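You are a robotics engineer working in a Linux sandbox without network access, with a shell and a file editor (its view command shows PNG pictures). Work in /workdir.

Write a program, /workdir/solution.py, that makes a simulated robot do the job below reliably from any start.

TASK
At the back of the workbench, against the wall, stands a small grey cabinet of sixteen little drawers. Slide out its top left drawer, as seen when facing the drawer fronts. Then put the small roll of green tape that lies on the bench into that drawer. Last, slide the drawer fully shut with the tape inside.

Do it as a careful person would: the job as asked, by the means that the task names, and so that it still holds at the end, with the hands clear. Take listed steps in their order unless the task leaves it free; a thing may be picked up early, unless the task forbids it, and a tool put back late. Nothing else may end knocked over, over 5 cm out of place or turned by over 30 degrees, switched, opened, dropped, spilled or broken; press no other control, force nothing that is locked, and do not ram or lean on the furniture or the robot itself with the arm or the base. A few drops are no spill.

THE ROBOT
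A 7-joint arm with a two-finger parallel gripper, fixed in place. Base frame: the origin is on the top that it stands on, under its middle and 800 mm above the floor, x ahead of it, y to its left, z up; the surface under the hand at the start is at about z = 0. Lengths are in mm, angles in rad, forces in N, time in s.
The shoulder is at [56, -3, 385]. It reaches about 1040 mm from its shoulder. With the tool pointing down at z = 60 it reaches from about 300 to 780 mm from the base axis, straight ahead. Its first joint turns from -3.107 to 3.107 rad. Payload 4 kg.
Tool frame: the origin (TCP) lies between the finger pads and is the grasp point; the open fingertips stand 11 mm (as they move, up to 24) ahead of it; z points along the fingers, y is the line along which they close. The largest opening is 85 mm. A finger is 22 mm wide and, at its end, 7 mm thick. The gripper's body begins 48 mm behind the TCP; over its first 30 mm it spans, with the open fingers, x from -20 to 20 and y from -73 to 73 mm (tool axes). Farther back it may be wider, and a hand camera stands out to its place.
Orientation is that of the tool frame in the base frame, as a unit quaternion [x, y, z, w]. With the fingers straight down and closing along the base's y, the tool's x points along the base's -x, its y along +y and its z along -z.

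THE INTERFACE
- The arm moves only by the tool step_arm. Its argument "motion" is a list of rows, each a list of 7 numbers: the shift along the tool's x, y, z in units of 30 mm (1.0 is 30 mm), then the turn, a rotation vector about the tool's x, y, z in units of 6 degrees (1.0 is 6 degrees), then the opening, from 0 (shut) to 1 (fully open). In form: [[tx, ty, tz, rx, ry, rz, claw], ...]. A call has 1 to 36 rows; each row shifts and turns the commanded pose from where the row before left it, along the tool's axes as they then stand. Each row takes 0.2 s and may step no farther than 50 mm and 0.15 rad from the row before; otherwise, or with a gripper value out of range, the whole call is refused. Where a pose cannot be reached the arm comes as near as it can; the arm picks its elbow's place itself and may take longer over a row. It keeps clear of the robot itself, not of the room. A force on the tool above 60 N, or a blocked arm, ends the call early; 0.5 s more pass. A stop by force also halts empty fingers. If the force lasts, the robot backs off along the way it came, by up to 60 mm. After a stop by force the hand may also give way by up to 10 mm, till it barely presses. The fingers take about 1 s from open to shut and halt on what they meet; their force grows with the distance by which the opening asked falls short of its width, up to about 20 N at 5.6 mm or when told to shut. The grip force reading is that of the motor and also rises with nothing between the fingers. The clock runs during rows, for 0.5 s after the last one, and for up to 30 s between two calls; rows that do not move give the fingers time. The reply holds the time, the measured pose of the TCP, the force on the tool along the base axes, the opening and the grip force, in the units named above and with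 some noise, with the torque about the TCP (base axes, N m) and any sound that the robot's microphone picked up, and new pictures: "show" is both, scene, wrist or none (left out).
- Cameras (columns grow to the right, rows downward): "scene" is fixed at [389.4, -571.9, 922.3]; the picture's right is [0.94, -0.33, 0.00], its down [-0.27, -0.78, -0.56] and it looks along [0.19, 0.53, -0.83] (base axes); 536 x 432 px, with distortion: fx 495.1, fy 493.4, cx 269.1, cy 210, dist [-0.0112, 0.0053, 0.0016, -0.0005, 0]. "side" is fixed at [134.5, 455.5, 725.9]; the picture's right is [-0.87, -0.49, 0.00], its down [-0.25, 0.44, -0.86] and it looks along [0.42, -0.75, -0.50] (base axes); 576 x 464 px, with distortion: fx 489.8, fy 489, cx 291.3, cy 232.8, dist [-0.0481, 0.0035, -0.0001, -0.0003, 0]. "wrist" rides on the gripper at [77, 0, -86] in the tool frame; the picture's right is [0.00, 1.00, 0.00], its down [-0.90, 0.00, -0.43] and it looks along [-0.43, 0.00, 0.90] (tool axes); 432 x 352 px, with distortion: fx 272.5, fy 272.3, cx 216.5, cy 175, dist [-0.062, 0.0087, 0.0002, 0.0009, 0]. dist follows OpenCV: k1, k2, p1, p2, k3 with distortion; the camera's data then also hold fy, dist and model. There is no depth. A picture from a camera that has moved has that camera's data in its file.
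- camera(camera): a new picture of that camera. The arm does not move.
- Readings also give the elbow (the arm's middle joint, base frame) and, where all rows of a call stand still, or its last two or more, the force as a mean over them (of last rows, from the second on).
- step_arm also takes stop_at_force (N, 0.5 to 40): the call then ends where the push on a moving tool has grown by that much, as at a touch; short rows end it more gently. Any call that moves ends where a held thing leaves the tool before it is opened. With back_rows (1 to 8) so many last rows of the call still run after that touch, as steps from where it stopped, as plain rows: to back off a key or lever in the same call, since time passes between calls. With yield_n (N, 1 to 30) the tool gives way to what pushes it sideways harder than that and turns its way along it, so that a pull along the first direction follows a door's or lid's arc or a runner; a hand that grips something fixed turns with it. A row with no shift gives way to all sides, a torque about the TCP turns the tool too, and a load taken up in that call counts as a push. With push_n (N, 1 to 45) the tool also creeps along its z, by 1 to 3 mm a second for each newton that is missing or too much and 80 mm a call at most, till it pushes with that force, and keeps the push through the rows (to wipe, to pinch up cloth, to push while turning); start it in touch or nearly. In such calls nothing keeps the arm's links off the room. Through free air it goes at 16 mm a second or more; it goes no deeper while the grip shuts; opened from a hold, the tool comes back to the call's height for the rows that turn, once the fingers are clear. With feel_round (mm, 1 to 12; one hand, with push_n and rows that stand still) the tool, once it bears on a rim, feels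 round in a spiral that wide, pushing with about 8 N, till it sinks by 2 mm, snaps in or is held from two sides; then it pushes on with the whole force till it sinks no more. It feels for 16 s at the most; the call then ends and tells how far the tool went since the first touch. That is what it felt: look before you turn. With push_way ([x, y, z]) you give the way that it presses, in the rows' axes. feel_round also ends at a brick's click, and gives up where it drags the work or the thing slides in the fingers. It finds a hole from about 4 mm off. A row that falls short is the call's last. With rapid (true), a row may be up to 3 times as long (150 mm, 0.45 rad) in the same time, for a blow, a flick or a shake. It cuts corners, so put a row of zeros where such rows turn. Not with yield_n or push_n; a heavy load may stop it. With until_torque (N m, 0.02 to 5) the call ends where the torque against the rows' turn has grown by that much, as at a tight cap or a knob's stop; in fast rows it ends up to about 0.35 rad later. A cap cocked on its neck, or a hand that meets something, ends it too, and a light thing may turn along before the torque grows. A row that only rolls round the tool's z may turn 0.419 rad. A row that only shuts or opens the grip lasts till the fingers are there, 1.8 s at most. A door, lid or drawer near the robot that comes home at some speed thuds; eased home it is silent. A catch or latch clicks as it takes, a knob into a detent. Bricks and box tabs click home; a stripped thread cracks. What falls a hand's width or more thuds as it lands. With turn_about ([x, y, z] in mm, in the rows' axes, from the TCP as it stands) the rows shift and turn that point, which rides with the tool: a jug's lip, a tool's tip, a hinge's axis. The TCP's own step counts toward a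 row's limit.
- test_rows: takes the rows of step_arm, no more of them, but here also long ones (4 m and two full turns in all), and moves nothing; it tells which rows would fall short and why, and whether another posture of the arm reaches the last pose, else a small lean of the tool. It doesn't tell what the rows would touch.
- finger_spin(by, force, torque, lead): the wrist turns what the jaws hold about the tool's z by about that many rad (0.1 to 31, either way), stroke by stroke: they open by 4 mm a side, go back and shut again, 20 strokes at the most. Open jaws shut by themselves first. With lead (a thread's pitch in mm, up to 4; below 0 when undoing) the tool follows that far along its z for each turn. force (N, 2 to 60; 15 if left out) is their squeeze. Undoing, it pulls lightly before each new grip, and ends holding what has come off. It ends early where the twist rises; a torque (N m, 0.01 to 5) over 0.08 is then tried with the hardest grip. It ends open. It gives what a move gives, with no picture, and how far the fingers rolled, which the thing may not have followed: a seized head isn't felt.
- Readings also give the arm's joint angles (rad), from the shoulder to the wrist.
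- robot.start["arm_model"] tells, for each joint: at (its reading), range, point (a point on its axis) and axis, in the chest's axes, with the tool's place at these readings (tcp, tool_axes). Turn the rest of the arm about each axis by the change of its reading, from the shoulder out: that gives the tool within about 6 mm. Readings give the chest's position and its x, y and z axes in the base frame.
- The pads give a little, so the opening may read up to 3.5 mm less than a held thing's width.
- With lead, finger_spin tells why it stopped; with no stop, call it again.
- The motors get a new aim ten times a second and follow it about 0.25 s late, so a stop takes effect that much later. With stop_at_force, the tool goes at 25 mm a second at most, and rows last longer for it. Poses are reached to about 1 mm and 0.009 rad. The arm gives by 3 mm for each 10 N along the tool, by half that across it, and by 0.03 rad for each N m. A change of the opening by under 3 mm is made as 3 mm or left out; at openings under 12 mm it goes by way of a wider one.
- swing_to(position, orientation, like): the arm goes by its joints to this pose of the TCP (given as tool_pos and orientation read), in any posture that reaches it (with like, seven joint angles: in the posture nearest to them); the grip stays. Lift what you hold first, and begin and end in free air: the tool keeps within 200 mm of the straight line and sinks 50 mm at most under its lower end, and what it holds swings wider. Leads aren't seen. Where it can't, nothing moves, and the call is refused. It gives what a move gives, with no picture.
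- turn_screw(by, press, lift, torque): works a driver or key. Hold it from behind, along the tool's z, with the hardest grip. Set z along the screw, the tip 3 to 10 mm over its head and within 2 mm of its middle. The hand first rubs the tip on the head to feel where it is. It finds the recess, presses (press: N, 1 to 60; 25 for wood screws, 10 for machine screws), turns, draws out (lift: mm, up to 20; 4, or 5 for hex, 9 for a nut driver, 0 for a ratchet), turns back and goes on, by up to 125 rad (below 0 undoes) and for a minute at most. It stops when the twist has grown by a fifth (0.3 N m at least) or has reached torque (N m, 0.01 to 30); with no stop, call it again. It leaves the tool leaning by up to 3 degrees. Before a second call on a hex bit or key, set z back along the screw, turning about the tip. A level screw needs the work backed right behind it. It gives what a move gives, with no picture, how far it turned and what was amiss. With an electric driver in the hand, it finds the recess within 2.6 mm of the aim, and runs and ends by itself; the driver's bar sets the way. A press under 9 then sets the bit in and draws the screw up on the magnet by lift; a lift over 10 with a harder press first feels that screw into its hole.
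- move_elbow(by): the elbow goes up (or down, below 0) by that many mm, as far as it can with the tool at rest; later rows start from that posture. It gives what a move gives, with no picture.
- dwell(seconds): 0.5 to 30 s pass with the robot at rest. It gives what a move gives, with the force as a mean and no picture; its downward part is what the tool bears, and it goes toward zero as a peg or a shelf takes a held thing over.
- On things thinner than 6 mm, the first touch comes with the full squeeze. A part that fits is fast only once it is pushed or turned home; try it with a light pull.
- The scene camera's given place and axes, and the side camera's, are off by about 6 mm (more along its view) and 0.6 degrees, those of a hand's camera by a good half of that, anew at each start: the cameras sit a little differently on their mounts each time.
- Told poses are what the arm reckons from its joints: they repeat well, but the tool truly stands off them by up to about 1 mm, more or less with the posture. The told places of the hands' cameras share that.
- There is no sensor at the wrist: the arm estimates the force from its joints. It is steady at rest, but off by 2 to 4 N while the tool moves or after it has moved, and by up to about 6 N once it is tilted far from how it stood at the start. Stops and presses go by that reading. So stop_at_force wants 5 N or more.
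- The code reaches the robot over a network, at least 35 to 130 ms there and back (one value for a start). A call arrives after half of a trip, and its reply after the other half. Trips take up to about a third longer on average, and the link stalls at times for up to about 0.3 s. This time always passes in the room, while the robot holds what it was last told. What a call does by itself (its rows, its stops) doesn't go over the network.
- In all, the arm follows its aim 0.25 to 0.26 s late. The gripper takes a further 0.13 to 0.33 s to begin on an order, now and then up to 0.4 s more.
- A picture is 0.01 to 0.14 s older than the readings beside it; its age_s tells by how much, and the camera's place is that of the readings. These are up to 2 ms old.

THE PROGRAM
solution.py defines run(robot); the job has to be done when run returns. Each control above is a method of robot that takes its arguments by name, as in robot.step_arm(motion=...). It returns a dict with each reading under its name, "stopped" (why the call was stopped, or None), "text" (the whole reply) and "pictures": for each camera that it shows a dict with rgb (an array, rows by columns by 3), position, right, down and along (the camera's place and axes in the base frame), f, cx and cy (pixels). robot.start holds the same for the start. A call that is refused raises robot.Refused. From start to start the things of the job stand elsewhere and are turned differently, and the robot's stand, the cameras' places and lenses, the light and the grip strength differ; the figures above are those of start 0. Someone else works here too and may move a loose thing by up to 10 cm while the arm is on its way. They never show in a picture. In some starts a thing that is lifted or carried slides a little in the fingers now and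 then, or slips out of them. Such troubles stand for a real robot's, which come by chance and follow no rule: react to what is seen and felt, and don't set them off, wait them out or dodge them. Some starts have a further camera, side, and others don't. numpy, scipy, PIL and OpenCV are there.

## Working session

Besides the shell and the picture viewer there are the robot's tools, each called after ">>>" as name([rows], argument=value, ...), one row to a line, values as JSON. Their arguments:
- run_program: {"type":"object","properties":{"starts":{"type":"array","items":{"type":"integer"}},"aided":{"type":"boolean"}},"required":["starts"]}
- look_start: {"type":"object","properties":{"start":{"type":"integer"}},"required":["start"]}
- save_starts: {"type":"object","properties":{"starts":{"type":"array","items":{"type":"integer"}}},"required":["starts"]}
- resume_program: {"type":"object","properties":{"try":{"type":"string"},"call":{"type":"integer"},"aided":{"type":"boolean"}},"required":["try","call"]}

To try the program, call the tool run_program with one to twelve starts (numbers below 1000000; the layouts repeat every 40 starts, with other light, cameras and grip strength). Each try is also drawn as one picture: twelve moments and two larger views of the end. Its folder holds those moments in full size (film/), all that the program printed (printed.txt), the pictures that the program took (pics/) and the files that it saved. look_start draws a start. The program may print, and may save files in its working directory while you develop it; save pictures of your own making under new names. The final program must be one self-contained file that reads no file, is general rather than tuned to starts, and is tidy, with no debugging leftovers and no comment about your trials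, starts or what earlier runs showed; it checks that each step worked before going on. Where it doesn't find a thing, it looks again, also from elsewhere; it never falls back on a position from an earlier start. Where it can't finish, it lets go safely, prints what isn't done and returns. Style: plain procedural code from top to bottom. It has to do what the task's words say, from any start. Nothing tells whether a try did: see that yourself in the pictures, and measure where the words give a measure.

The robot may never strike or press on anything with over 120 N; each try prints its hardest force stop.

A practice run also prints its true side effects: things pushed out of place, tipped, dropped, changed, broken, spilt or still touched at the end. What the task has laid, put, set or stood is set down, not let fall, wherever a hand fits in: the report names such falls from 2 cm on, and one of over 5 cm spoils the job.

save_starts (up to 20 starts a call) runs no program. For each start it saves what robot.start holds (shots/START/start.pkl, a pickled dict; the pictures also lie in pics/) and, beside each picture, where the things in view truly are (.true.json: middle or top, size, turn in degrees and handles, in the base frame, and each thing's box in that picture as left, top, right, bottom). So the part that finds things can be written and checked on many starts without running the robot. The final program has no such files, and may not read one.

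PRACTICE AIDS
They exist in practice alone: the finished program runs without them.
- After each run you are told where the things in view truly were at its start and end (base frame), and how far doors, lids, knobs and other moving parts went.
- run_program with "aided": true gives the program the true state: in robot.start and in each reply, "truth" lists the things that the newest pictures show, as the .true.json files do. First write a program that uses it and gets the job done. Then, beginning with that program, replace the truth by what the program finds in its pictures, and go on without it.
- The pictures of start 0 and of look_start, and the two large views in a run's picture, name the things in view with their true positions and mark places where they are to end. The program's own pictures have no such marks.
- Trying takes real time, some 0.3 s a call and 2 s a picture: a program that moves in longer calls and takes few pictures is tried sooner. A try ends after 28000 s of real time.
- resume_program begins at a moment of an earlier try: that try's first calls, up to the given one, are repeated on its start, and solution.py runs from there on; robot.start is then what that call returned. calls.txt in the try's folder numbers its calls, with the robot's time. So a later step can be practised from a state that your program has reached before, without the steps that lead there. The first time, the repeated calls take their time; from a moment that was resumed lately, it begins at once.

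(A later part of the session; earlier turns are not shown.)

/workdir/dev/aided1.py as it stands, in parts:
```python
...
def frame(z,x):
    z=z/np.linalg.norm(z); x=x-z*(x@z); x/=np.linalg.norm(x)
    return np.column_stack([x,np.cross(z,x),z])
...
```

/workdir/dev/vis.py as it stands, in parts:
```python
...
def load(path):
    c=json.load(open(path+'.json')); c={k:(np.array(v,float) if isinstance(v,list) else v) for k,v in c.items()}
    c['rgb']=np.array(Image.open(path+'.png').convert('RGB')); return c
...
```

```bash
mkdir -p /workdir/src && cd /workdir && cat > src/00_head.py <<'E'
"""Put the roll of green tape into the top left drawer of the small parts cabinet.

Lengths are in mm, forces in N. A pose is a position and a rotation matrix.
The cabinet's frame has its origin on the bench, in the plane of the drawer
fronts, under the middle of the left column; x runs to the right, y into the
cabinet and z up.
"""
import cv2
import numpy as np
from scipy.ndimage import gaussian_filter1d, map_coordinates
from scipy.optimize import least_squares
from scipy.spatial.transform import Rotation

UP = np.array([0.0, 0.0, 1.0])

# The cabinet and its top left drawer.
COLUMN, ROW = 97.0, 73.0
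CASE_LEFT, CASE_RIGHT, CASE_TOP, CASE_DEPTH = -53.0, 344.0, 300.0, 155.0
TAB_HEIGHT, TAB_LENGTH = 263.0, 16.0
DRAWER_FLOOR, DRAWER_RIM, DRAWER_HALF_WIDTH, DRAWER_TRAVEL = 231.0, 291.0, 41.5, 125.0

# The roll of tape.
TAPE_RADIUS, CORE_RADIUS, TAPE_HALF_HEIGHT = 31.0, 19.0, 9.5
WALL_MIDDLE = 21.5

# The hand.
WIDE_GAP, TAB_GAP, WALL_GAP, RELEASE_GAP = 85.0, 20.0, 36.0, 28.0
TIP_AHEAD, FINGER_HALF_WIDTH = 23.5, 11.0
WRIST_BEHIND, WRIST_REACH = 310.0, 726.0
CAMERA_PLACE = np.array([77.0, 0.0, -86.0])
CAMERA_TILT = np.radians(25.5)


class Unfinished(Exception):
    """A step of the job could not be done."""


# ---------------------------------------------------------------- geometry

def unit(v):
    return v / np.linalg.norm(v, axis=-1, keepdims=True)


def heading(angle):
    return np.array([np.cos(angle), np.sin(angle), 0.0])


def turn(vector):
    return Rotation.from_rotvec(vector).as_matrix()


def axes_from(z, x):
    """Rotation with the given z axis and its x axis as near to x as can be."""
    z = unit(z)
    x = unit(x - z * (x @ z))
    return np.column_stack([x, np.cross(z, x), z])


def cabinet_at(origin, yaw):
    """The cabinet whose drawers slide in along the heading yaw."""
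    inward = heading(yaw)
    right = np.cross(inward, UP)
    return {"origin": origin, "yaw": yaw, "right": right, "inward": inward,
            "axes": np.column_stack([right, inward, UP])}


def from_cabinet(cabinet, points):
    return cabinet["origin"] + np.asarray(points, float) @ cabinet["axes"].T


def to_cabinet(cabinet, points):
    return (points - cabinet["origin"]) @ cabinet["axes"]


def circle(centre, axis, radius, count):
    axes = axes_from(axis, np.eye(3)[np.argmin(abs(axis))])
    angles = np.arange(count) * 2 * np.pi / count
    return centre + radius * np.column_stack([np.cos(angles), np.sin(angles)]) @ axes[:, :2].T


def tape_rims(centre, axis, count):
    return np.vstack([circle(centre + side * TAPE_HALF_HEIGHT * axis, axis, TAPE_RADIUS, count)
                      for side in (-1, 1)])


E
cat > src/10_arm.py <<'E'
# ---------------------------------------------------------------- the arm

def make_rig(robot):
    """All that is known about the robot: its model, last reading and last aim."""
    start, model = robot.start, robot.start["arm_model"]
    chest, axes = np.array(start["chest position"]), np.array(start["chest axes"])
    rig = {"robot": robot, "reading": start, "gap": WIDE_GAP, "mount": np.zeros(6),
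           "at": np.array(model["at"]), "range": np.array(model["range"]),
           "joint_points": np.array(model["point"]) @ axes + chest,
           "joint_axes": np.array(model["axis"]) @ axes,
           "tcp": np.array(model["tcp"]) @ axes + chest,
           "tool_axes": (np.array(model["tool_axes"]) @ axes).T}
    rig["foot"] = rig["joint_points"][0] * [1, 1, 0]
    rig["shoulder"] = rig["foot"] + UP * rig["joint_points"][1, 2]
    rig["aim"] = tool_pose(rig)
    return rig


def tool_pose(rig):
    reading = rig["reading"]
    return np.array(reading["tool_pos"], float), Rotation.from_quat(reading["orientation"]).as_matrix()


def bearing(rig, point):
    """Heading from the arm's first joint to a point."""
    return np.arctan2(point[1] - rig["foot"][1], point[0] - rig["foot"][0])


def forward(rig, joints):
    """The tool's pose at these joint angles."""
    shift, axes = np.zeros(3), np.eye(3)
    for step, point in zip(turn(rig["joint_axes"] * (joints - rig["at"])[:, None]), rig["joint_points"]):
        shift = shift + axes @ (point - step @ point)
        axes = axes @ step
    return axes @ rig["tcp"] + shift, axes @ rig["tool_axes"]


def posture(rig, place, axes, margin=0.03):
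    """Joint angles, elbow up and margin inside their ranges, that reach a pose; else None."""
    wrist = place - WRIST_BEHIND * axes[:, 2]
    if np.linalg.norm(wrist - rig["shoulder"]) > WRIST_REACH + 6:
        return None
    low, high = rig["range"].T + [[margin], [-margin]]
    low[5] = -0.3
    rest = np.clip([bearing(rig, wrist), 0.5, 0.0, 1.5, 0.0, 1.1, 0.0], low + 0.01, high - 0.01)
    pull = np.array([0.1, 0.1, 3.0, 0.1, 0.3, 0.1, 0.1])

    def misfit(joints):
        reached, turned = forward(rig, joints)
        twist = Rotation.from_matrix(axes.T @ turned).as_rotvec()
        return np.r_[reached - place, 300 * twist, pull * (joints - rest)]

    fit = least_squares(misfit, rest, bounds=(low, high), max_nfev=60, ftol=1e-4)
    return fit.x if np.linalg.norm(fit.fun[:6]) < 0.5 and abs(fit.x[2]) < 0.7 else None


def first_reachable(rig, options):
    """The first list of poses that the arm reaches with ease, else the first that it just reaches."""
    for margin in (0.2, 0.03):
        for poses in options:
            if all(posture(rig, *pose, margin) is not None for pose in poses):
                return poses
    return None


def note(rig, reply, place, axes):
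    """Keep a move's reading; tell whether the move ran to its end."""
    rig["reading"] = reply
    reached = tool_pose(rig)
    arrived = not reply["stopped"] and np.linalg.norm(reached[0] - place) < 6
    rig["aim"] = (place, axes) if arrived else reached
    return arrived


def move(rig, place, axes=None, step=30.0, force=None):
    """Go straight to a pose; with force, stop at a touch. Tell whether the tool got there."""
    start, start_axes = rig["aim"]
    axes = start_axes if axes is None else axes
    twist = Rotation.from_matrix(start_axes.T @ axes).as_rotvec()
    count = max(1, np.linalg.norm(place - start) / step, np.linalg.norm(twist) / 0.1)
    count = int(min(36, np.ceil(count)))
    rows = []
    for i in range(count):
        shift = (start_axes @ turn(twist * i / count)).T @ (place - start)
        rows.append(np.r_[shift / count / 30, twist / count / np.radians(6), rig["gap"] / WIDE_GAP].tolist())
    stop = {"stop_at_force": force} if force else {}
    return note(rig, rig["robot"].step_arm(motion=rows, **stop), place, axes)


def swing(rig, place, axes):
    """Go to a pose by the joints, through free air. Tell whether the tool got there."""
    goal = posture(rig, place, axes)
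    if goal is None:
        return False
    start = np.array(rig["reading"]["joint angles"])
    hops = int(abs(goal[0] - start[0]) / 1.0) + 1
    for hop in range(1, hops + 1):
        joints = start + (goal - start) * hop / hops
        pose = (place, axes) if hop == hops else forward(rig, joints)
        try:
            reply = rig["robot"].swing_to(position=pose[0].tolist(), like=joints.tolist(),
                                          orientation=Rotation.from_matrix(pose[1]).as_quat().tolist())
        except rig["robot"].Refused:
            return False
        if not note(rig, reply, *pose):
            return False
    return True


def set_gap(rig, gap):
    """Open or shut the fingers and give the opening at which they came to rest."""
    rig["gap"] = gap
    for _ in range(3):
        before = rig["reading"]["finger_gap"]
        rig["reading"] = rig["robot"].step_arm(motion=[[0, 0, 0, 0, 0, 0, gap / WIDE_GAP]])
        now = rig["reading"]["finger_gap"]
        if abs(now - gap) < 1.5 or abs(now - before) < 0.5:
            break
    return now


def viewing_pose(eye, target):
    """Tool pose that sets the hand camera at eye, on the hand's right, looking at target."""
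    along = unit(target - eye)
    axes = axes_from(along, np.cross(along, UP)) @ turn([0, CAMERA_TILT, 0])
    return eye - axes @ CAMERA_PLACE, axes


E
cat > src/40_plan.py <<'E'
# ---------------------------------------------------------------- choosing poses

def survey_pose(rig, angle):
    """A view over the bench from high up and close to the robot."""
    return viewing_pose(rig["foot"] + 360 * heading(angle) + 540 * UP,
                        rig["foot"] + 800 * heading(angle) + 150 * UP)


def overview_pose(rig, cabinet):
    """A view of the cabinet's front and of the room to its left."""
    target = from_cabinet(cabinet, [70, 0, 165])
    eyes = [[0, -340, 370], [0, -280, 440], [-120, -330, 370], [100, -260, 460], [-240, -300, 370]]
    poses = first_reachable(rig, [[viewing_pose(from_cabinet(cabinet, eye), target)] for eye in eyes])
    return poses and poses[0]


def tab_place(cabinet, axes, out):
    """Where the TCP is when the fingertips, level with the tab, are out mm before the cabinet."""
    lead = FINGER_HALF_WIDTH * abs(axes[:, 0] @ cabinet["inward"])
    return from_cabinet(cabinet, [0, -out - lead, TAB_HEIGHT]) - TIP_AHEAD * axes[:, 2]


def tab_axes(rig, cabinet):
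    """Tool axes that pinch the tab from above and below, as square to the front as the reach allows."""
    options = []
    for skew in np.radians([0, 10, -10, 20, -20, 30, -30, 38, -38, 45]):
        axes = axes_from(heading(cabinet["yaw"] - skew), cabinet["right"])
        options.append([(tab_place(cabinet, axes, out), axes) for out in (-10, DRAWER_TRAVEL + 45, 80)])
    poses = first_reachable(rig, options)
    if poses is None:
        raise Unfinished("the drawer's tab is out of reach")
    return poses[0][1]


def finger_outline():
    """Points along the outer edges of the fingers and their links, opened to let the tape go."""
    pad = RELEASE_GAP / 2
    chains = [[(11, pad + 7.5, 23.5), (11, pad + 8, -13), (19.5, pad + 12, -16), (19.5, pad + 14, -23),
               (19.5, 20, -65), (37, 20, -75)],
              [(13.5, pad + 14, -17), (13.5, pad + 29, -22), (13.5, 66, -64), (13.5, 66, -74)]]
    edges = np.vstack([np.linspace(a, b, 8) for chain in chains for a, b in zip(chain, chain[1:])])
    return np.vstack([edges * [x, y, 1] for x in (-1, 1) for y in (-1, 1)])


def corner_distance(beside, above):
    """Signed distance from a block, given how far a point is beside its face and above its top."""
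    return np.hypot(np.maximum(beside, 0), np.maximum(above, 0)) + np.minimum(np.maximum(beside, above), 0)


def setting_pose(rig, cabinet, centre, axis):
    """Tool pose that sets the held tape on the open drawer's floor with the most room all round.

    The tape's centre and axis are in the tool frame. The hand leans only as far as the reach demands.
    """
    outline = np.vstack([finger_outline(), tape_rims(centre, axis, 24)])
    shoulder = to_cabinet(cabinet, rig["shoulder"])
    away = np.arctan2(-DRAWER_TRAVEL / 2 - shoulder[1], -shoulder[0])
    spots = np.mgrid[-30:30.1:1.5, -100:-40:2.0].reshape(2, -1).T
    best = (-np.inf, None, None, None)
    for lean in range(0, 49, 3):
        for toward in away + np.radians([0, -20, 20, 40] if lean else [0]):
            for roll in (0, -12, 12, -24, 24):
                axes = (turn(np.radians(lean) * heading(toward - np.pi / 2))
                        @ axes_from(-UP, heading(np.radians(roll))))
                points = outline @ axes.T
                places = np.c_[spots, np.full(len(spots), DRAWER_FLOOR - points[:, 2].min())]
                wrists = places + DESCENT * UP - WRIST_BEHIND * axes[:, 2]
                places = places[np.linalg.norm(wrists - shoulder, axis=1) < WRIST_REACH]
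                if not len(places):
                    continue
                x, y, z = np.moveaxis(places[:, None] + points, 2, 0)
                inside = np.minimum(DRAWER_HALF_WIDTH - abs(x), y + DRAWER_TRAVEL - 3)
                room = np.minimum(corner_distance(inside, z - DRAWER_RIM), corner_distance(-y, z - CASE_TOP))
                merit = -np.log(np.exp(-room).sum(1)) - 0.15 * lean - 0.04 * abs(roll)
                i = merit.argmax()
                if merit[i] > best[0]:
                    best = (merit[i], room[i].min(), places[i], axes)
        if best[0] > 9 - 0.15 * lean:
            break
    if best[1] is None or best[1] < 0:
        return None
    rig["dbg"] = best
    return from_cabinet(cabinet, best[2]), cabinet["axes"] @ best[3]


E
sed -i 's/^CAMERA_TILT.*/&\nDESCENT = 80.0/' src/00_head.py
cat > dev/offline.py <<'E'
import pickle,glob,time,sys
exec(''.join(open(f).read() for f in sorted(glob.glob('/workdir/src/*.py'))))
class Fake:
    Refused=RuntimeError
    def __init__(s,i): s.start=pickle.load(open(f'/workdir/shots/{i}/start.pkl','rb'))
E
cat > /tmp/t.py <<'E'
exec(open('/workdir/dev/offline.py').read())
rig=make_rig(Fake(0))
np.set_printoptions(precision=2,suppress=True,linewidth=200)
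for ang,lat in [(90,150),(90,224),(0,224),(135,324),(45,474),(45,624),(135,624),(0,624),(0,725),(45,824),(135,824),(0,824),(90,924),(180,574),(-45,574)]:
    c=cabinet_at(np.zeros(3),np.radians(ang)); c['origin']=c['right']*lat+c['inward']*439
    t=time.time()
    ov=overview_pose(rig,c)
    try: A=tab_axes(rig,c); sk=np.degrees(np.arcsin(A[:,2]@c['right'])); q=posture(rig,tab_place(c,A,0),A)
    except Unfinished: sk=np.nan;q=None
    t1=time.time()-t
    sp=setting_pose(rig,c,np.array([0,-21.3,19.2]),np.array([0,0,-1.]))
    b=rig.get('dbg')
    print(ang,lat,'eye',ov and to_cabinet(c,ov[0]+ov[1]@CAMERA_PLACE),'skew %.0f'%sk,q,'| set',sp and ('room %.1f lean %.0f'%(b[1],np.degrees(np.arccos(-b[3][2,2]))),b[2],b[3][:,2],b[3][:,0],posture(rig,*sp) is not None),'%.1f %.1f'%(t1,time.time()-t-t1))
print(posture(rig,*survey_pose(rig,0)),survey_pose(rig,0)[0])
E
python3 /tmp/t.py | sed 's/array//g'
```

```text
90 150 eye [-240. -300.  370.] skew -38 [ 0.52  1.1  -0.    2.15 -1.43  1.55  1.68] | set ('room 8.9 lean 0', ([  0. , -64. , 259.7]), ([ 0.,  0., -1.]), ([1., 0., 0.]), True) 0.4 1.5
90 224 eye [-240. -300.  370.] skew -20 [ 0.41  1.12 -0.    2.26 -1.63  1.58  1.81] | set ('room 8.9 lean 0', ([  0. , -64. , 259.7]), ([ 0.,  0., -1.]), ([1., 0., 0.]), True) 0.3 1.5
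0 224 eye [ 100. -260.  460.] skew -10 [-1.4   1.13 -0.    2.32 -1.57  1.57  1.88] | set ('room 8.9 lean 0', ([  0. , -64. , 259.7]), ([ 0.,  0., -1.]), ([1., 0., 0.]), True) 0.3 1.5
135 324 eye [ 100. -260.  460.] skew -0 [ 1.27  1.11 -0.    2.22 -2.05  1.65  1.74] | set ('room 8.9 lean 0', ([  0. , -64. , 259.7]), ([ 0.,  0., -1.]), ([1., 0., 0.]), True) 0.2 1.6
45 474 eye [ 100. -260.  460.] skew 0 [-0.65  1.11 -0.02  1.84 -1.71  1.53  1.39] | set ('room 8.9 lean 0', ([  0. , -64. , 259.7]), ([ 0.,  0., -1.]), ([1., 0., 0.]), True) 0.2 1.6
45 624 eye [  -0. -340.  370.] skew 0 [-0.68  1.25 -0.01  1.26 -1.65  1.5   0.94] | set ('room 8.9 lean 0', ([  0. , -64. , 259.7]), ([ 0.,  0., -1.]), ([1., 0., 0.]), True) 0.2 1.5
135 624 eye [  -0. -340.  370.] skew -0 [ 1.03  1.28 -0.01  1.19 -1.76  1.41  0.91] | set ('room 8.5 lean 9', ([ -3.  , -62.  , 263.29]), ([ 0.15,  0.04, -0.99]), ([ 0.99, -0.  ,  0.15]), True) 0.2 1.7
0 624 eye [   0. -340.  370.] skew 0 [-1.5   1.32 -0.01  1.06 -1.61  1.51  0.81] | set ('room 8.7 lean 6', ([ -1.5 , -64.  , 262.49]), ([ 0.1 ,  0.01, -0.99]), ([ 0.99, -0.  ,  0.1 ]), True) 0.2 1.4
0 725 eye [   0. -340.  370.] skew 10 [-1.5   1.42 -0.02  0.79 -1.71  1.37  0.65] | set ('room 4.9 lean 21', ([ -6.  , -68.  , 268.41]), ([ 0.36,  0.02, -0.93]), ([ 0.93, -0.  ,  0.36]), True) 0.2 2.4
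45 824 eye [  -0. -340.  370.] skew 20 [-0.67  1.43 -0.02  0.76 -1.84  1.19  0.68] | set ('room 2.9 lean 33', ([ -3.  , -66.  , 271.29]), ([ 0.54,  0.03, -0.84]), ([ 0.84, -0.01,  0.54]), True) 0.2 1.3
135 824 eye [  -0. -340.  370.] skew 20 [ 1.02  1.47 -0.02  0.64 -1.89  1.07  0.63] | set None 0.2 0.7
0 824 eye [   0. -340.  370.] skew 20 [-1.49  1.59 -0.02  0.36 -1.72  1.16  0.41] | set ('room 1.0 lean 39', ([  3.  , -58.  , 270.61]), ([ 0.59,  0.23, -0.78]), ([0.77, 0.13, 0.62]), True) 0.1 0.8
90 924 eye [   0. -340.  370.] skew 30 [ 0.2   1.58 -0.02  0.37 -1.88  0.9   0.5 ] | set None 0.1 0.1
180 574 eye [   0. -340.  370.] skew 0 [ 1.84  1.27 -0.01  1.2  -1.78  1.39  0.92] | set ('room 8.4 lean 9', ([ -3. , -62. , 263.2]), ([ 0.15,  0.05, -0.99]), ([ 0.99, -0.  ,  0.15]), True) 0.2 1.6
-45 574 eye [  -0. -340.  370.] skew -0 [-2.26  1.31 -0.01  1.09 -1.63  1.49  0.83] | set ('room 8.5 lean 6', ([ -1.5 , -64.  , 262.43]), ([ 0.1 ,  0.02, -0.99]), ([ 0.99, -0.  ,  0.1 ]), True) 0.2 1.4
[ 0.61  0.03  0.    2.05  1.1   0.98 -3.01] [503.    32.48 466.52]
```

```bash
cd /workdir && python3 - <<'E'
import re
p='src/10_arm.py'; s=open(p).read()
s=s.replace('''at eye, on the hand's right, looking at target."""
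    along = unit(target - eye)
    axes = axes_from(along, np.cross(along, UP)) @ turn([0, CAMERA_TILT, 0])''','''at eye, upright and looking at target."""
    axes = axes_from(target - eye, UP) @ turn([0, CAMERA_TILT, 0])''').replace('low[5] = -0.3','low[5] = -0.6')
open(p,'w').write(s)
p='src/40_plan.py'; s=open(p).read()
s=s[:s.index('def setting_pose')]+'''def setting_poses(rig, cabinet, centre, axis):
    """Tool poses above the open drawer and with the held tape on its floor, with the most room all round.

    The tape's centre and axis are in the tool frame. The hand leans only as far as the reach demands.
    """
    fingers, rims = finger_outline(), tape_rims(centre, axis, 24)
    outline = np.vstack([fingers, rims])
    spare = np.r_[np.zeros(len(fingers)), np.full(len(rims), 2.0)]
    shoulder = to_cabinet(cabinet, rig["shoulder"])
    away = np.arctan2(-DRAWER_TRAVEL / 2 - shoulder[1], -shoulder[0])
    spots = np.mgrid[-30:30.1:1.0, -100:-40:2.0].reshape(2, -1).T
    best, best_merit = None, -18.0
    for lean in range(0, 49, 2):
        if best_merit > 7 - 0.15 * lean:
            break
        for toward, roll in product([0, -20, 20, 40] if lean else [0], [0, -12, 12, -24, 24]):
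            axes = (turn(np.radians(lean) * heading(away + np.radians(toward - 90)))
                    @ axes_from(-UP, heading(np.radians(roll))))
            points = outline @ axes.T
            places = np.c_[spots, np.full(len(spots), DRAWER_FLOOR - points[:, 2].min())]
            wrists = places - WRIST_BEHIND * axes[:, 2]
            places = places[(np.linalg.norm(wrists - shoulder, axis=1) < WRIST_REACH)
                            & (abs(places[:, 0] + axes[0] @ centre) < 20)]
            if not len(places):
                continue
            x, y, z = np.moveaxis(places[:, None] + points, 2, 0)
            inside = np.minimum(DRAWER_HALF_WIDTH - abs(x), y + DRAWER_TRAVEL - 3)
            room = np.minimum(corner_distance(inside, z - DRAWER_RIM), corner_distance(-y, z - CASE_TOP))
            merit = -np.log(np.exp(spare - room).sum(1)) - 0.15 * lean - 0.04 * abs(roll)
            if merit.max() > best_merit:
                best, best_merit = (places[merit.argmax()], axes), merit.max()
                rig["dbg"] = (room[merit.argmax()][spare == 0].min(), room[merit.argmax()][spare > 0].min(), lean, toward, roll, best[0])  # DEV
    if best is None:
        return None
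    place, axes = from_cabinet(cabinet, best[0]), cabinet["axes"] @ best[1]
    for more in np.radians([0, 2, 4, 6, 9]):
        high_axes = turn(more * heading(bearing(rig, place) - np.pi / 2)) @ axes
        high = place + (axes - high_axes) @ centre + (CASE_TOP + 12 - DRAWER_FLOOR) * UP
        if np.linalg.norm(high - WRIST_BEHIND * high_axes[:, 2] - rig["shoulder"]) < WRIST_REACH:
            return (high, high_axes), (place, axes)
    return None


'''
open(p,'w').write(s)
p='src/00_head.py'; s=open(p).read()
s=s.replace('DESCENT = 80.0\n','').replace('import cv2\n','from itertools import product\n\nimport cv2\n')
open(p,'w').write(s)
E
cat > /tmp/t.py <<'E'
exec(open('/workdir/dev/offline.py').read())
rig=make_rig(Fake(0))
np.set_printoptions(precision=1,suppress=True,linewidth=200)
HAND=np.array([[0,45,11,10],[0,-45,11,10],[0,0,24,15],[0,65,-45,12],[0,-65,-45,12],[80,0,-88,22],[-45,0,-105,25],[0,0,-130,45],[55,30,-180,22],[55,-30,-180,22],[0,0,-220,45],[0,0,-310,60]],float)
def path(c,q0,q1,out):
    m=np.full(3,1e9)
    for s in np.linspace(0,1,40):
        p,R=forward(rig,q0+(q1-q0)*s); P=to_cabinet(c,p+HAND[:,:3]@R.T); r=HAND[:,3]
        box=lambda lo,hi:(np.linalg.norm(np.maximum(np.maximum(lo-P,P-hi),0),axis=1)-r).min()
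        m=np.minimum(m,[min(box(np.array([-53,-16,0]),np.array([344,160,300])),box(np.array([-43,-16-out,229]),np.array([43,0,291]))),(155-P[:,1]-r).min(),(P[:,2]-r).min()])
    return m.round().astype(int)
for ang,lat in [(90,150),(90,224),(0,224),(135,324),(45,474),(45,624),(135,624),(0,725),(45,824),(135,824),(0,824),(90,924),(180,574),(-45,574)]:
    c=cabinet_at(np.zeros(3),np.radians(ang)); c['origin']=c['right']*lat+c['inward']*439
    qs=posture(rig,*survey_pose(rig,bearing(rig,from_cabinet(c,[100,0,0]))))
    ov=overview_pose(rig,c); qo=posture(rig,*ov) if ov else None
    A=tab_axes(rig,c); qt=posture(rig,tab_place(c,A,170),A)
    t=time.time();sp=setting_poses(rig,c,np.array([0,-21.3,19.2]),np.array([0,0,-1.]));t=time.time()-t
    print(ang,lat,'eye',ov and to_cabinet(c,ov[0]+ov[1]@CAMERA_PLACE),qo,ov and (path(c,qs,qo,0),path(c,qo,qt,0)),'| set',sp and (np.array(rig['dbg'][:5]),posture(rig,*sp[0]) is not None,posture(rig,*sp[1]) is not None),'%.1f'%t)
print(posture(rig,*survey_pose(rig,0)),survey_pose(rig,0)[0])
E
python3 /tmp/t.py | sed 's/array//g'
```

```text
Traceback (most recent call last):
  File "/tmp/t.py", line 18, in <module>
    print(ang,lat,'eye',ov and to_cabinet(c,ov[0]+ov[1]@CAMERA_PLACE),qo,ov and (path(c,qs,qo,0),path(c,qo,qt,0)),'| set',sp and (np.array(rig['dbg'][:5]),posture(rig,*sp[0]) is not None,posture(rig,*sp[1]) is not None),'%.1f'%t)
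                                                                                 ~~~~^^^^^^^^^^^
  File "/tmp/t.py", line 8, in path
    p,R=forward(rig,q0+(q1-q0)*s); P=to_cabinet(c,p+HAND[:,:3]@R.T); r=HAND[:,3]
                        ~~^~~
TypeError: unsupported operand type(s) for -: 'float' and 'NoneType'
```

```bash
cd /workdir && python3 - <<'E'
p='src/40_plan.py'; s=open(p).read()
s=s.replace('''360 * heading(angle) + 540 * UP,
                        rig["foot"] + 800''','''330 * heading(angle - 1.2) + 540 * UP,
                        rig["foot"] + 750''')
open(p,'w').write(s)
E
python3 /tmp/t.py | sed 's/array//g'
```

```text
90 150 eye [-240. -300.  370.] [-2.9  1.   0.3  2.3  0.6  1.3 -3. ] (([219, 345, 216]), ([145, 316, 164])) | set (([ 8.9, 10.5,  0. ,  0. ,  0. ]), True, True) 0.7
90 224 eye [ 100. -260.  460.] [-0.2  0.4 -0.   2.3 -1.1  1.3  2.8] (([164, 329, 330]), ([142, 313, 186])) | set (([ 8.9, 10.5,  0. ,  0. ,  0. ]), True, True) 0.6
0 224 eye [ 100. -260.  460.] [-1.9  0.5 -0.   2.1 -1.   1.4  2.7] (([164, 329, 330]), ([140, 311, 186])) | set (([ 8.9, 10.5,  0. ,  0. ,  0. ]), True, True) 0.6
135 324 eye [ 100. -260.  460.] [ 0.7  0.6 -0.   2.  -1.2  1.3  2.5] (([164, 329, 330]), ([139, 310, 186])) | set (([ 8.9, 10.5,  0. ,  0. ,  0. ]), True, True) 0.6
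45 474 eye [   0. -340.  370.] [-1.2  1.  -0.   1.9 -1.3  1.5  2.9] (([208, 379, 225]), ([139, 310, 186])) | set (([ 8.9, 10.5,  0. ,  0. ,  0. ]), True, True) 0.6
45 624 eye [  -0. -340.  370.] [-1.1  1.1 -0.   1.4 -1.4  1.6  2.5] (([208, 379, 225]), ([139, 310, 186])) | set (([ 8.9, 10.5,  0. ,  0. ,  0. ]), True, True) 0.6
135 624 eye [  -0. -340.  370.] [ 0.6  1.1 -0.   1.5 -1.6  1.5  2.6] (([208, 379, 225]), ([139, 310, 186])) | set (([  8.2,   9.7,   4. , -20. ,   0. ]), True, True) 1.0
0 725 eye [   0. -340.  370.] [-1.8  1.4 -0.   0.6 -1.5  1.6  2. ] (([208, 379, 225]), ([140, 311, 186])) | set (([  7.9,   8.2,  18. , -20. ,   0. ]), True, True) 1.8
45 824 eye [-120. -330.  370.] [-1.2  1.2 -0.4  1.4 -1.5  1.1  2.6] (([208, 372, 224]), ([142, 313, 186])) | set (([  3.1,   5.8,  28. , -20. ,   0. ]), True, True) 2.4
135 824 eye [  -0. -280.  440.] [ 0.7  1.4 -0.   0.3 -1.3  1.3  1.6] (([174, 342, 303]), ([141, 312, 186])) | set (([ 1.3,  4. , 36. ,  0. , 24. ]), True, True) 1.4
0 824 eye [-120. -330.  370.] [-1.9  1.2 -0.1  1.2 -1.7  1.3  2.4] (([208, 372, 224]), ([142, 313, 186])) | set (([  1.1,   3.6,  36. , -20. ,   0. ]), True, True) 1.3
90 924 eye [-120. -330.  370.] [-0.2  1.3 -0.2  1.  -1.6  1.1  2.3] (([207, 372, 224]), ([144, 315, 186])) | set (([-1.9, -0.1, 48. ,  0. , 24. ]), True, True) 0.3
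180 574 eye [   0. -340.  370.] [ 1.4  1.1 -0.   1.5 -1.6  1.4  2.6] (([208, 379, 225]), ([139, 310, 186])) | set (([  8.1,   9.7,   4. , -20. ,   0. ]), True, True) 0.9
-45 574 eye [  -0. -340.  370.] [-2.6  1.2 -0.   1.3 -1.4  1.6  2.4] (([  8, -84, 225]), ([139, 310, 186])) | set (([ 8.9, 10.5,  0. ,  0. ,  0. ]), True, True) 0.5
[-1.8  0.6 -0.   1.9 -1.   1.9  2.6] [ 252.5 -272.   457.8]
```

```bash
cd /workdir && python3 - <<'E'
p='src/10_arm.py'; s=open(p).read()
s=s.replace('at eye, upright and looking at target','at eye, under the hand and looking at target').replace('axes_from(target - eye, UP)','axes_from(target - eye, -UP)')
a=s.index('def swing('); b=s.index('def set_gap')
s=s[:a]+'''def hand_room(rig, place, axes):
    """Least distance of the hand and wrist from the cabinet, its drawer and the wall behind it."""
    if rig["cabinet"] is None:
        return np.inf
    points = to_cabinet(rig["cabinet"], place + HAND_BALLS[:, :3] @ axes.T)
    boxes = np.array([[[CASE_LEFT, -TAB_LENGTH, 0], [CASE_RIGHT, CASE_DEPTH, CASE_TOP]],
                      [[-COLUMN / 2, -TAB_LENGTH - rig["drawer_out"], DRAWER_FLOOR], [COLUMN / 2, 0, DRAWER_RIM]],
                      [[-np.inf, CASE_DEPTH, -np.inf], [np.inf, np.inf, np.inf]]])
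    return min((np.linalg.norm(points - np.clip(points, *box), axis=1) - HAND_BALLS[:, 3]).min() for box in boxes)


def swing(rig, place, axes):
    """Go to a pose by the joints, with the arm drawn in if the direct way isn't clear."""
    goal = posture(rig, place, axes)
    if goal is None:
        return False
    start = np.array(rig["reading"]["joint angles"])
    rooms = [hand_room(rig, *forward(rig, joints)) for joints in np.linspace(start, goal, 40)]
    way = [start, goal]
    if min(rooms) < min(25, rooms[0] - 3, rooms[-1] - 3):
        way[1:1] = [np.r_[joints[0], DRAWN_IN, joints[6]] for joints in (start, goal)]
    hops = [joints for a, b in zip(way, way[1:]) for joints in np.linspace(a, b, int(abs(b[0] - a[0])) + 2)[1:]]
    poses = [forward(rig, joints) for joints in hops[:-1]] + [(place, axes)]
    for joints, pose in zip(hops, poses):
        try:
            reply = rig["robot"].swing_to(position=pose[0].tolist(), like=joints.tolist(),
                                          orientation=Rotation.from_matrix(pose[1]).as_quat().tolist())
        except rig["robot"].Refused:
            return False
        if not note(rig, reply, *pose):
            return False
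    return True


'''+s[b:]
s=s.replace('''"mount": np.zeros(6),
''','''"mount": np.zeros(6),
           "cameras": list(start["pictures"]), "cabinet": None, "drawer_out": 0.0,
''')
open(p,'w').write(s)
p='src/00_head.py'; s=open(p).read()
s=s.replace('''CAMERA_TILT = np.radians(25.5)
''','''CAMERA_TILT = np.radians(25.5)
# Balls (x, y, z, radius) in the tool frame that cover the fingers, the cameras and the wrist.
HAND_BALLS = np.array([[0, 20, 12, 16], [0, -20, 12, 16], [0, 45, -25, 20], [0, -45, -25, 20],
                       [0, 55, -65, 18], [0, -55, -65, 18], [80, 0, -88, 22], [-45, 0, -105, 28],
                       [0, 0, -110, 42], [0, 0, -170, 45], [55, 30, -180, 24], [55, -30, -180, 24],
                       [0, 0, -240, 55], [0, 0, -310, 70]], float)
# Joints 2 to 6 with the hand high, close to the robot and pointing down.
DRAWN_IN = np.array([-0.05, 0.0, 1.8, 0.0, 1.39])
''')
open(p,'w').write(s)
p='src/40_plan.py'; s=open(p).read()
s=s.replace('''    return viewing_pose(rig["foot"] + 330 * heading(angle - 1.2) + 540 * UP,''','''    angle = (angle + np.pi) % (2 * np.pi) - np.pi
    return viewing_pose(rig["foot"] + 330 * heading(max(angle - 1.2, -2.3)) + 500 * UP,''').replace('[70, 0, 165]','[80, 0, 215]').replace('+ 150 * UP)','+ 200 * UP)')
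s=s.replace('''def finger_outline''','''def picking_poses(rig, centre, axis, attempt):
    """Tool poses that grip the tape by its wall, hover just over it and hold it lifted.

    Each attempt begins with another side of the roll.
    """
    options = []
    for side in np.radians(np.roll([0, -50, 40, -100, -150, 80, 160, 120], -attempt)):
        outward = heading(bearing(rig, centre) + side)
        axes = axes_from(-axis, np.cross(UP, outward))
        grip = centre - axes @ HELD_CENTRE
        poses = [(grip, axes), (grip + 35 * axis, axes), (grip + 140 * UP, axes)]
        if axes[2, 1] > -0.15 and all(hand_room(rig, *pose) > 5 for pose in poses):
            options.append(poses)
    return first_reachable(rig, options)


def finger_outline''')
open(p,'w').write(s)
E
sed -i 's/^WALL_MIDDLE.*/HELD_CENTRE = np.array([0.0, -21.5, 19.5])  # in the tool frame, when gripped by its wall/' src/00_head.py
cat > src/20_pictures.py <<'E'
# ---------------------------------------------------------------- pictures

def as_picture(rig, name, data):
    """A camera's picture with its optics; a hand camera's also holds the tool's pose."""
    return {"rgb": np.asarray(data["rgb"], np.float32),
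            "lens": np.array([[data["f"], 0, data["cx"]], [0, data.get("fy", data["f"]), data["cy"]], [0, 0, 1]]),
            "dist": np.array(data.get("dist", np.zeros(5)), float),
            "eye": np.array(data["position"], float),
            "axes": np.column_stack([data["right"], data["down"], data["along"]]),
            "tool": tool_pose(rig) if name == "wrist" else None,
            "gap": rig["reading"]["finger_gap"]}


def take_picture(rig, name):
    return as_picture(rig, name, rig["robot"].camera(camera=name)["pictures"][name])


def remounted(picture, mount):
    """The hand camera's picture with its place shifted and turned by mount, in the tool's axes."""
    tool = picture["tool"][1]
    return {**picture, "eye": picture["eye"] + tool @ mount[:3], "axes": turn(tool @ mount[3:]) @ picture["axes"]}


def hand_picture(rig):
    return remounted(take_picture(rig, "wrist"), rig["mount"])


def project(picture, points):
    local = (points - picture["eye"]) @ picture["axes"]
    x, y = np.moveaxis(np.clip(local[..., :2] / np.maximum(local[..., 2:], 1), -1.5, 1.5), -1, 0)
    k1, k2, p1, p2, k3 = picture["dist"]
    r2 = x * x + y * y
    scale = 1 + r2 * (k1 + r2 * (k2 + r2 * k3))
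    bent = np.stack([x * scale + 2 * p1 * x * y + p2 * (r2 + 2 * x * x),
                     y * scale + 2 * p2 * x * y + p1 * (r2 + 2 * y * y)], -1)
    return bent @ picture["lens"][:2, :2] + picture["lens"][:2, 2]


def at_height(picture, pixel, height):
    """The point at that height which a pixel shows."""
    flat = cv2.undistortPoints(np.array([[pixel]], float), picture["lens"], picture["dist"])[0, 0]
    ray = picture["axes"] @ np.r_[flat, 1]
    return picture["eye"] + ray * (height - picture["eye"][2]) / min(ray[2], -1e-3)


def open_view(picture):
    """Mask of the pixels that are clear of the picture's border and of the fingers."""
    mask = np.zeros(picture["rgb"].shape[:2], np.uint8)
    mask[2:-2, 2:-2] = 1
    if picture["tool"] is not None:
        place, axes = picture["tool"]
        pad = picture["gap"] / 2
        tip = np.interp(picture["gap"], [0, 35, 60, 85], [24, 23, 19, 11])
        for side in (-1, 1):
            corners = [[x, side * (pad + y), tip + z] for x in (-15, 14)
                       for y, z in ((-2, 2), (11, 2), (40, -42), (40, -70), (-2, -70))]
            pixels = project(picture, place + np.array(corners) @ axes.T)
            cv2.fillConvexPoly(mask, cv2.convexHull(pixels.round().astype(np.int32)), 0)
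    return mask


def sample(image, pixels, order=1):
    return map_coordinates(image, [pixels[..., 1], pixels[..., 0]], order=order)


E
cat > src/35_tape.py <<'E'
# ---------------------------------------------------------------- seeing the tape

def green_patches(picture):
    """The green patches of a picture, largest first, each as the pixels of its outline."""
    red, green, blue = np.moveaxis(cv2.GaussianBlur(picture["rgb"], (0, 0), 0.8), 2, 0)
    excess = green - (red + blue) / 2
    seeds = (green - np.maximum(red, blue) > 0.16 * green + 3).astype(np.uint8)
    count, labels = cv2.connectedComponents(cv2.dilate(seeds, np.ones((7, 7), np.uint8)))
    sizes = np.bincount(labels[seeds > 0], minlength=count)
    patches = []
    for label in np.argsort(-sizes)[:8]:
        if sizes[label] < 25:
            break
        near = labels == label
        mask = near & (excess > 0.45 * np.median(excess[near & (seeds > 0)])) & (green > 0.97 * red)
        lines = cv2.findContours(mask.astype(np.uint8), cv2.RETR_LIST, cv2.CHAIN_APPROX_NONE)[0]
        lines = [line[:, 0] for line in lines if len(line) > 15]
        if lines:
            patches.append(np.vstack(lines))
    return patches


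def tape_sightings(rig, picture):
    """Places on the bench where a picture shows something green of the tape's size, likeliest first."""
    found = []
    for patch in green_patches(picture):
        middle, radius = cv2.minEnclosingCircle(patch)
        place = at_height(picture, middle, TAPE_HALF_HEIGHT)
        size = radius * ((place - picture["eye"]) @ picture["axes"][:, 2]) / picture["lens"][0, 0]
        if 0.5 < size / TAPE_RADIUS < 1.7 and np.linalg.norm(place - rig["foot"]) < 900:
            found.append((abs(size - TAPE_RADIUS), place))
    return [place for _, place in sorted(found, key=lambda item: item[0])]


def outline_misfit(picture, outline, centre, axis, swell):
    """Distance of each outline pixel from the edge of the roll's green, were it in that pose."""
    directions = circle(np.zeros(3), UP, 1, 72)[:, :2].T
    face = centre + TAPE_HALF_HEIGHT * axis * np.sign((picture["eye"] - centre) @ axis)
    reach = outline @ directions
    outer, core = [(reach - (project(picture, points) @ directions).max(0)).max(1)
                   for points in (tape_rims(centre, axis, 60), circle(face, axis, CORE_RADIUS, 60))]
    return np.where(abs(outer) < abs(core), outer, -core) - swell


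def fit_tape(picture, outline, centre, axis, slack):
    """Fit the roll to an outline; slack says how far its height (mm) and tilt (rad) are likely to be off.

    Gives the share of the outline that fits, the centre and the axis.
    """
    across = axes_from(axis, np.eye(3)[np.argmin(abs(axis))])[:, :2]
    spread = np.array([50, 50, slack[0], slack[1], slack[1], 0.3])

    def pose(x):
        return centre + x[:3], turn(across @ x[3:5]) @ axis

    def misfit(x, scale):
        distance = outline_misfit(picture, outline, *pose(x), x[5] - 0.4)
        return np.r_[distance / (1 + (distance / scale) ** 2) ** 0.35, x / spread]

    x = np.zeros(6)
    for scale in (8.0, 1.2):
        x = least_squares(misfit, x, args=(scale,), x_scale=[1, 1, 1, 0.03, 0.03, 1], max_nfev=30, ftol=1e-4).x
    return (np.mean(abs(outline_misfit(picture, outline, *pose(x), x[5] - 0.4)) < 1.5), *pose(x))


def visible_outline(picture, patch):
    outline = patch[open_view(picture)[patch[:, 1], patch[:, 0]] > 0].astype(float)
    return outline[::len(outline) // 300 + 1]


def resting_tape(picture, floor):
    """Centre and upward axis of the tape where a hand picture shows it at rest near that height; else None."""
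    for patch in green_patches(picture)[:3]:
        outline = visible_outline(picture, patch)
        if len(outline) < 80:
            continue
        middle = cv2.minEnclosingCircle(patch)[0]
        lying = at_height(picture, middle, floor + TAPE_HALF_HEIGHT)
        share, centre, axis = fit_tape(picture, outline, lying, UP, (0.1, 0.002))
        if share < 0.9:
            standing = at_height(picture, middle, floor + TAPE_RADIUS)
            guesses = [(lying, unit(UP + 0.3 * heading(a))) for a in np.radians([0, 120, 240])]
            guesses += [(standing, heading(a)) for a in np.radians([0, 45, 90, 135])]
            free = max((fit_tape(picture, outline, *guess, (5, 0.3)) for guess in guesses), key=lambda fit: fit[0])
            if free[0] > share + 0.1:
                share, centre, axis = free
        print("resting", round(share, 2), centre.round(1), axis.round(2))  # DEV
        if share > 0.6 and 0 < centre[2] - floor < 80:
            return centre, axis if axis[2] > 0 else -axis
    return None


def held_tape(rig):
    """Centre and axis, in the tool frame, of the tape in the fingers; None if it isn't there."""
    if rig["reading"]["finger_gap"] < 6:
        return None
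    picture = hand_picture(rig)
    place, axes = picture["tool"]
    for patch in green_patches(picture)[:1]:
        outline = visible_outline(picture, patch)
        if len(outline) < 80:
            continue
        share, centre, axis = fit_tape(picture, outline, place + axes @ HELD_CENTRE, -axes[:, 2], (3, 0.1))
        centre, axis = (centre - place) @ axes, axis @ axes
        print("held", round(share, 2), centre.round(1), axis.round(2))  # DEV
        if share > 0.5 and np.linalg.norm(centre - HELD_CENTRE) < 25:
            return centre, axis
    return None


E
cat > /tmp/t2.py <<'E'
exec(open('/workdir/dev/offline.py').read())
import json
from PIL import Image
np.set_printoptions(precision=3,suppress=True,linewidth=200)
for i in range(0,20,3):
    rig=make_rig(Fake(i)); p=as_picture(rig,'wrist',rig['robot'].start['pictures']['wrist']); t,R=p['tool']
    print(i,(p['eye']-t)@R,p['axes'][:,2]@R,p['lens'][0,0],p['lens'][:2,2],forward(rig,np.r_[0,DRAWN_IN,0])[0])
for i in range(20):
    rig=make_rig(Fake(i)); T=np.array(json.load(open(f'/workdir/shots/{i}/pics/000_scene.true.json'))['things'][1]['centre'])
    print(i,[[ (s-T)[:2].round().astype(int).tolist() for s in tape_sightings(rig,as_picture(rig,n,d))] for n,d in rig['robot'].start['pictures'].items()])
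E
python3 /tmp/t2.py;  python3 /tmp/t.py | sed 's/array//g' | cut -d'|' -f1
```

```text
0 [ 76.774  -0.3   -86.747] [-0.432 -0.001  0.902] 272.5 [216.5 175. ] [348.849   1.302 439.511]
3 [ 76.501   0.547 -86.5  ] [-0.43   0.001  0.903] 272.5 [216.5 175. ] [348.6     1.195 439.329]
6 [ 76.7  -0.1 -86.6] [-0.432 -0.     0.902] 272.5 [216.5 175. ] [348.892   1.489 439.719]
9 [ 77.7   0.  -86.3] [-0.431  0.001  0.902] 272.5 [216.5 175. ] [348.761   1.157 439.594]
12 [ 76.6   0.  -87. ] [-0.43  -0.001  0.903] 272.5 [216.5 175. ] [348.759   1.218 439.389]
15 [ 76.9     0.273 -86.6  ] [-0.43  -0.002  0.903] 272.5 [216.5 175. ] [348.731   1.245 439.363]
18 [ 76.4  -0.4 -86.4] [-0.43  -0.     0.903] 272.5 [216.5 175. ] [348.842   1.219 439.435]
0 [[[-10, 1]], [[5, -5]], [[6, -6]]]
1 [[[2, 14]], [[-1, 5]], [[5, -1]]]
2 [[[-10, 4]], [[-5, 4]], [[-2, 15]]]
3 [[[14, -15]], [[11, -2]], [[0, 14]]]
4 [[[18, -15]], [[0, 5]], [[-1, -4]]]
5 [[[-15, 2]], [], [[-5, 8]]]
6 [[[-8, 4]], [], [[-11, -6]]]
7 [[[4, 15]], [], [[-2, 15]]]
8 [[[-1, 10]], [[-2, 8]], [[6, 8]]]
9 [[[-10, 0]], [[-2, -5]], [[-5, 1]]]
10 [[[-5, 8]], [], [[-3, 9]]]
11 [[[-4, 15]], [], [[8, -10]]]
12 [[[15, 12]], [], [[-8, -1]]]
13 [[[-1, 15]], [], [[-11, 3]]]
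14 [[[8, 8]], [[-1, 0]], [[2, -1]]]
15 [[[4, 1]], [[1, 1]], [[8, 1]]]
16 [[[-6, 15]], [[-6, -4]], [[3, -6]]]
17 [[[4, 3]], [], [[-4, 2]]]
18 [[[-14, 0]], [[1, -2]], [[2, -5]]]
19 [[[-7, 13]], [[-1, -4]], [[-3, 2]]]
90 150 eye [  -0. -280.  440.] [ 1.  -0.4 -0.   2.3 -0.2  0.8 -2.7] (([154, 304, 362]), ([145, 304, 186])) 
90 224 eye [  -0. -280.  440.] [ 0.7 -0.2  0.   2.2 -0.4  0.8 -2.3] (([154, 304, 362]), ([140, 304, 186])) 
0 224 eye [   0. -280.  440.] [-1.3 -0.1  0.   2.1 -0.5  0.9 -1.9] (([154, 304, 362]), ([128, 299, 186])) 
135 324 eye [   0. -340.  370.] [ 1.   0.1 -0.   2.2 -1.   0.8 -1.3] (([186, 353, 322]), ([132, 303, 186])) 
45 474 eye [   0. -340.  370.] [-0.9  0.4 -0.   1.8 -0.9  1.  -1.2] (([186, 353, 322]), ([133, 304, 186])) 
45 624 eye [  -0. -340.  370.] [-0.8  0.7 -0.   1.3 -0.8  1.2 -1.4] (([186, 353, 322]), ([130, 301, 186])) 
135 624 eye [  -0. -340.  370.] [ 0.9  0.7 -0.   1.2 -0.8  1.1 -1.6] (([186, 353, 322]), ([129, 300, 186])) 
0 725 eye [-120. -330.  370.] [-1.6  0.7 -0.   1.3 -0.8  1.  -1.6] (([187, 347, 326]), ([128, 299, 186])) 
45 824 eye [-120. -330.  370.] [-0.8  0.8 -0.   1.  -0.8  1.  -1.8] (([187, 347, 326]), ([125, 296, 186])) 
135 824 eye [-120. -330.  370.] [ 0.9  0.8 -0.   1.  -0.7  0.9 -1.9] (([187, 347, 326]), ([120, 291, 186])) 
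0 824 eye [-120. -330.  370.] [-1.6  1.  -0.   0.7 -0.7  1.1 -1.9] (([187, 347, 326]), ([129, 300, 186])) 
90 924 eye [-120. -330.  370.] [ 0.   1.1 -0.   0.4 -0.6  1.3 -2.1] (([187, 347, 326]), ([111, 282, 186])) 
180 574 eye [   0. -340.  370.] [ 1.7  0.7 -0.   1.3 -0.8  1.  -1.6] (([186, 353, 322]), ([128, 299, 186])) 
-45 574 eye [  -0. -340.  370.] [-2.4  0.8 -0.   1.1 -0.7  1.2 -1.5] (([186, 353, 322]), ([130, 301, 186])) 
[-1.5  0.1 -0.   1.7 -0.7  1.6 -1.1] [ 282.7 -257.3  486.3]
```

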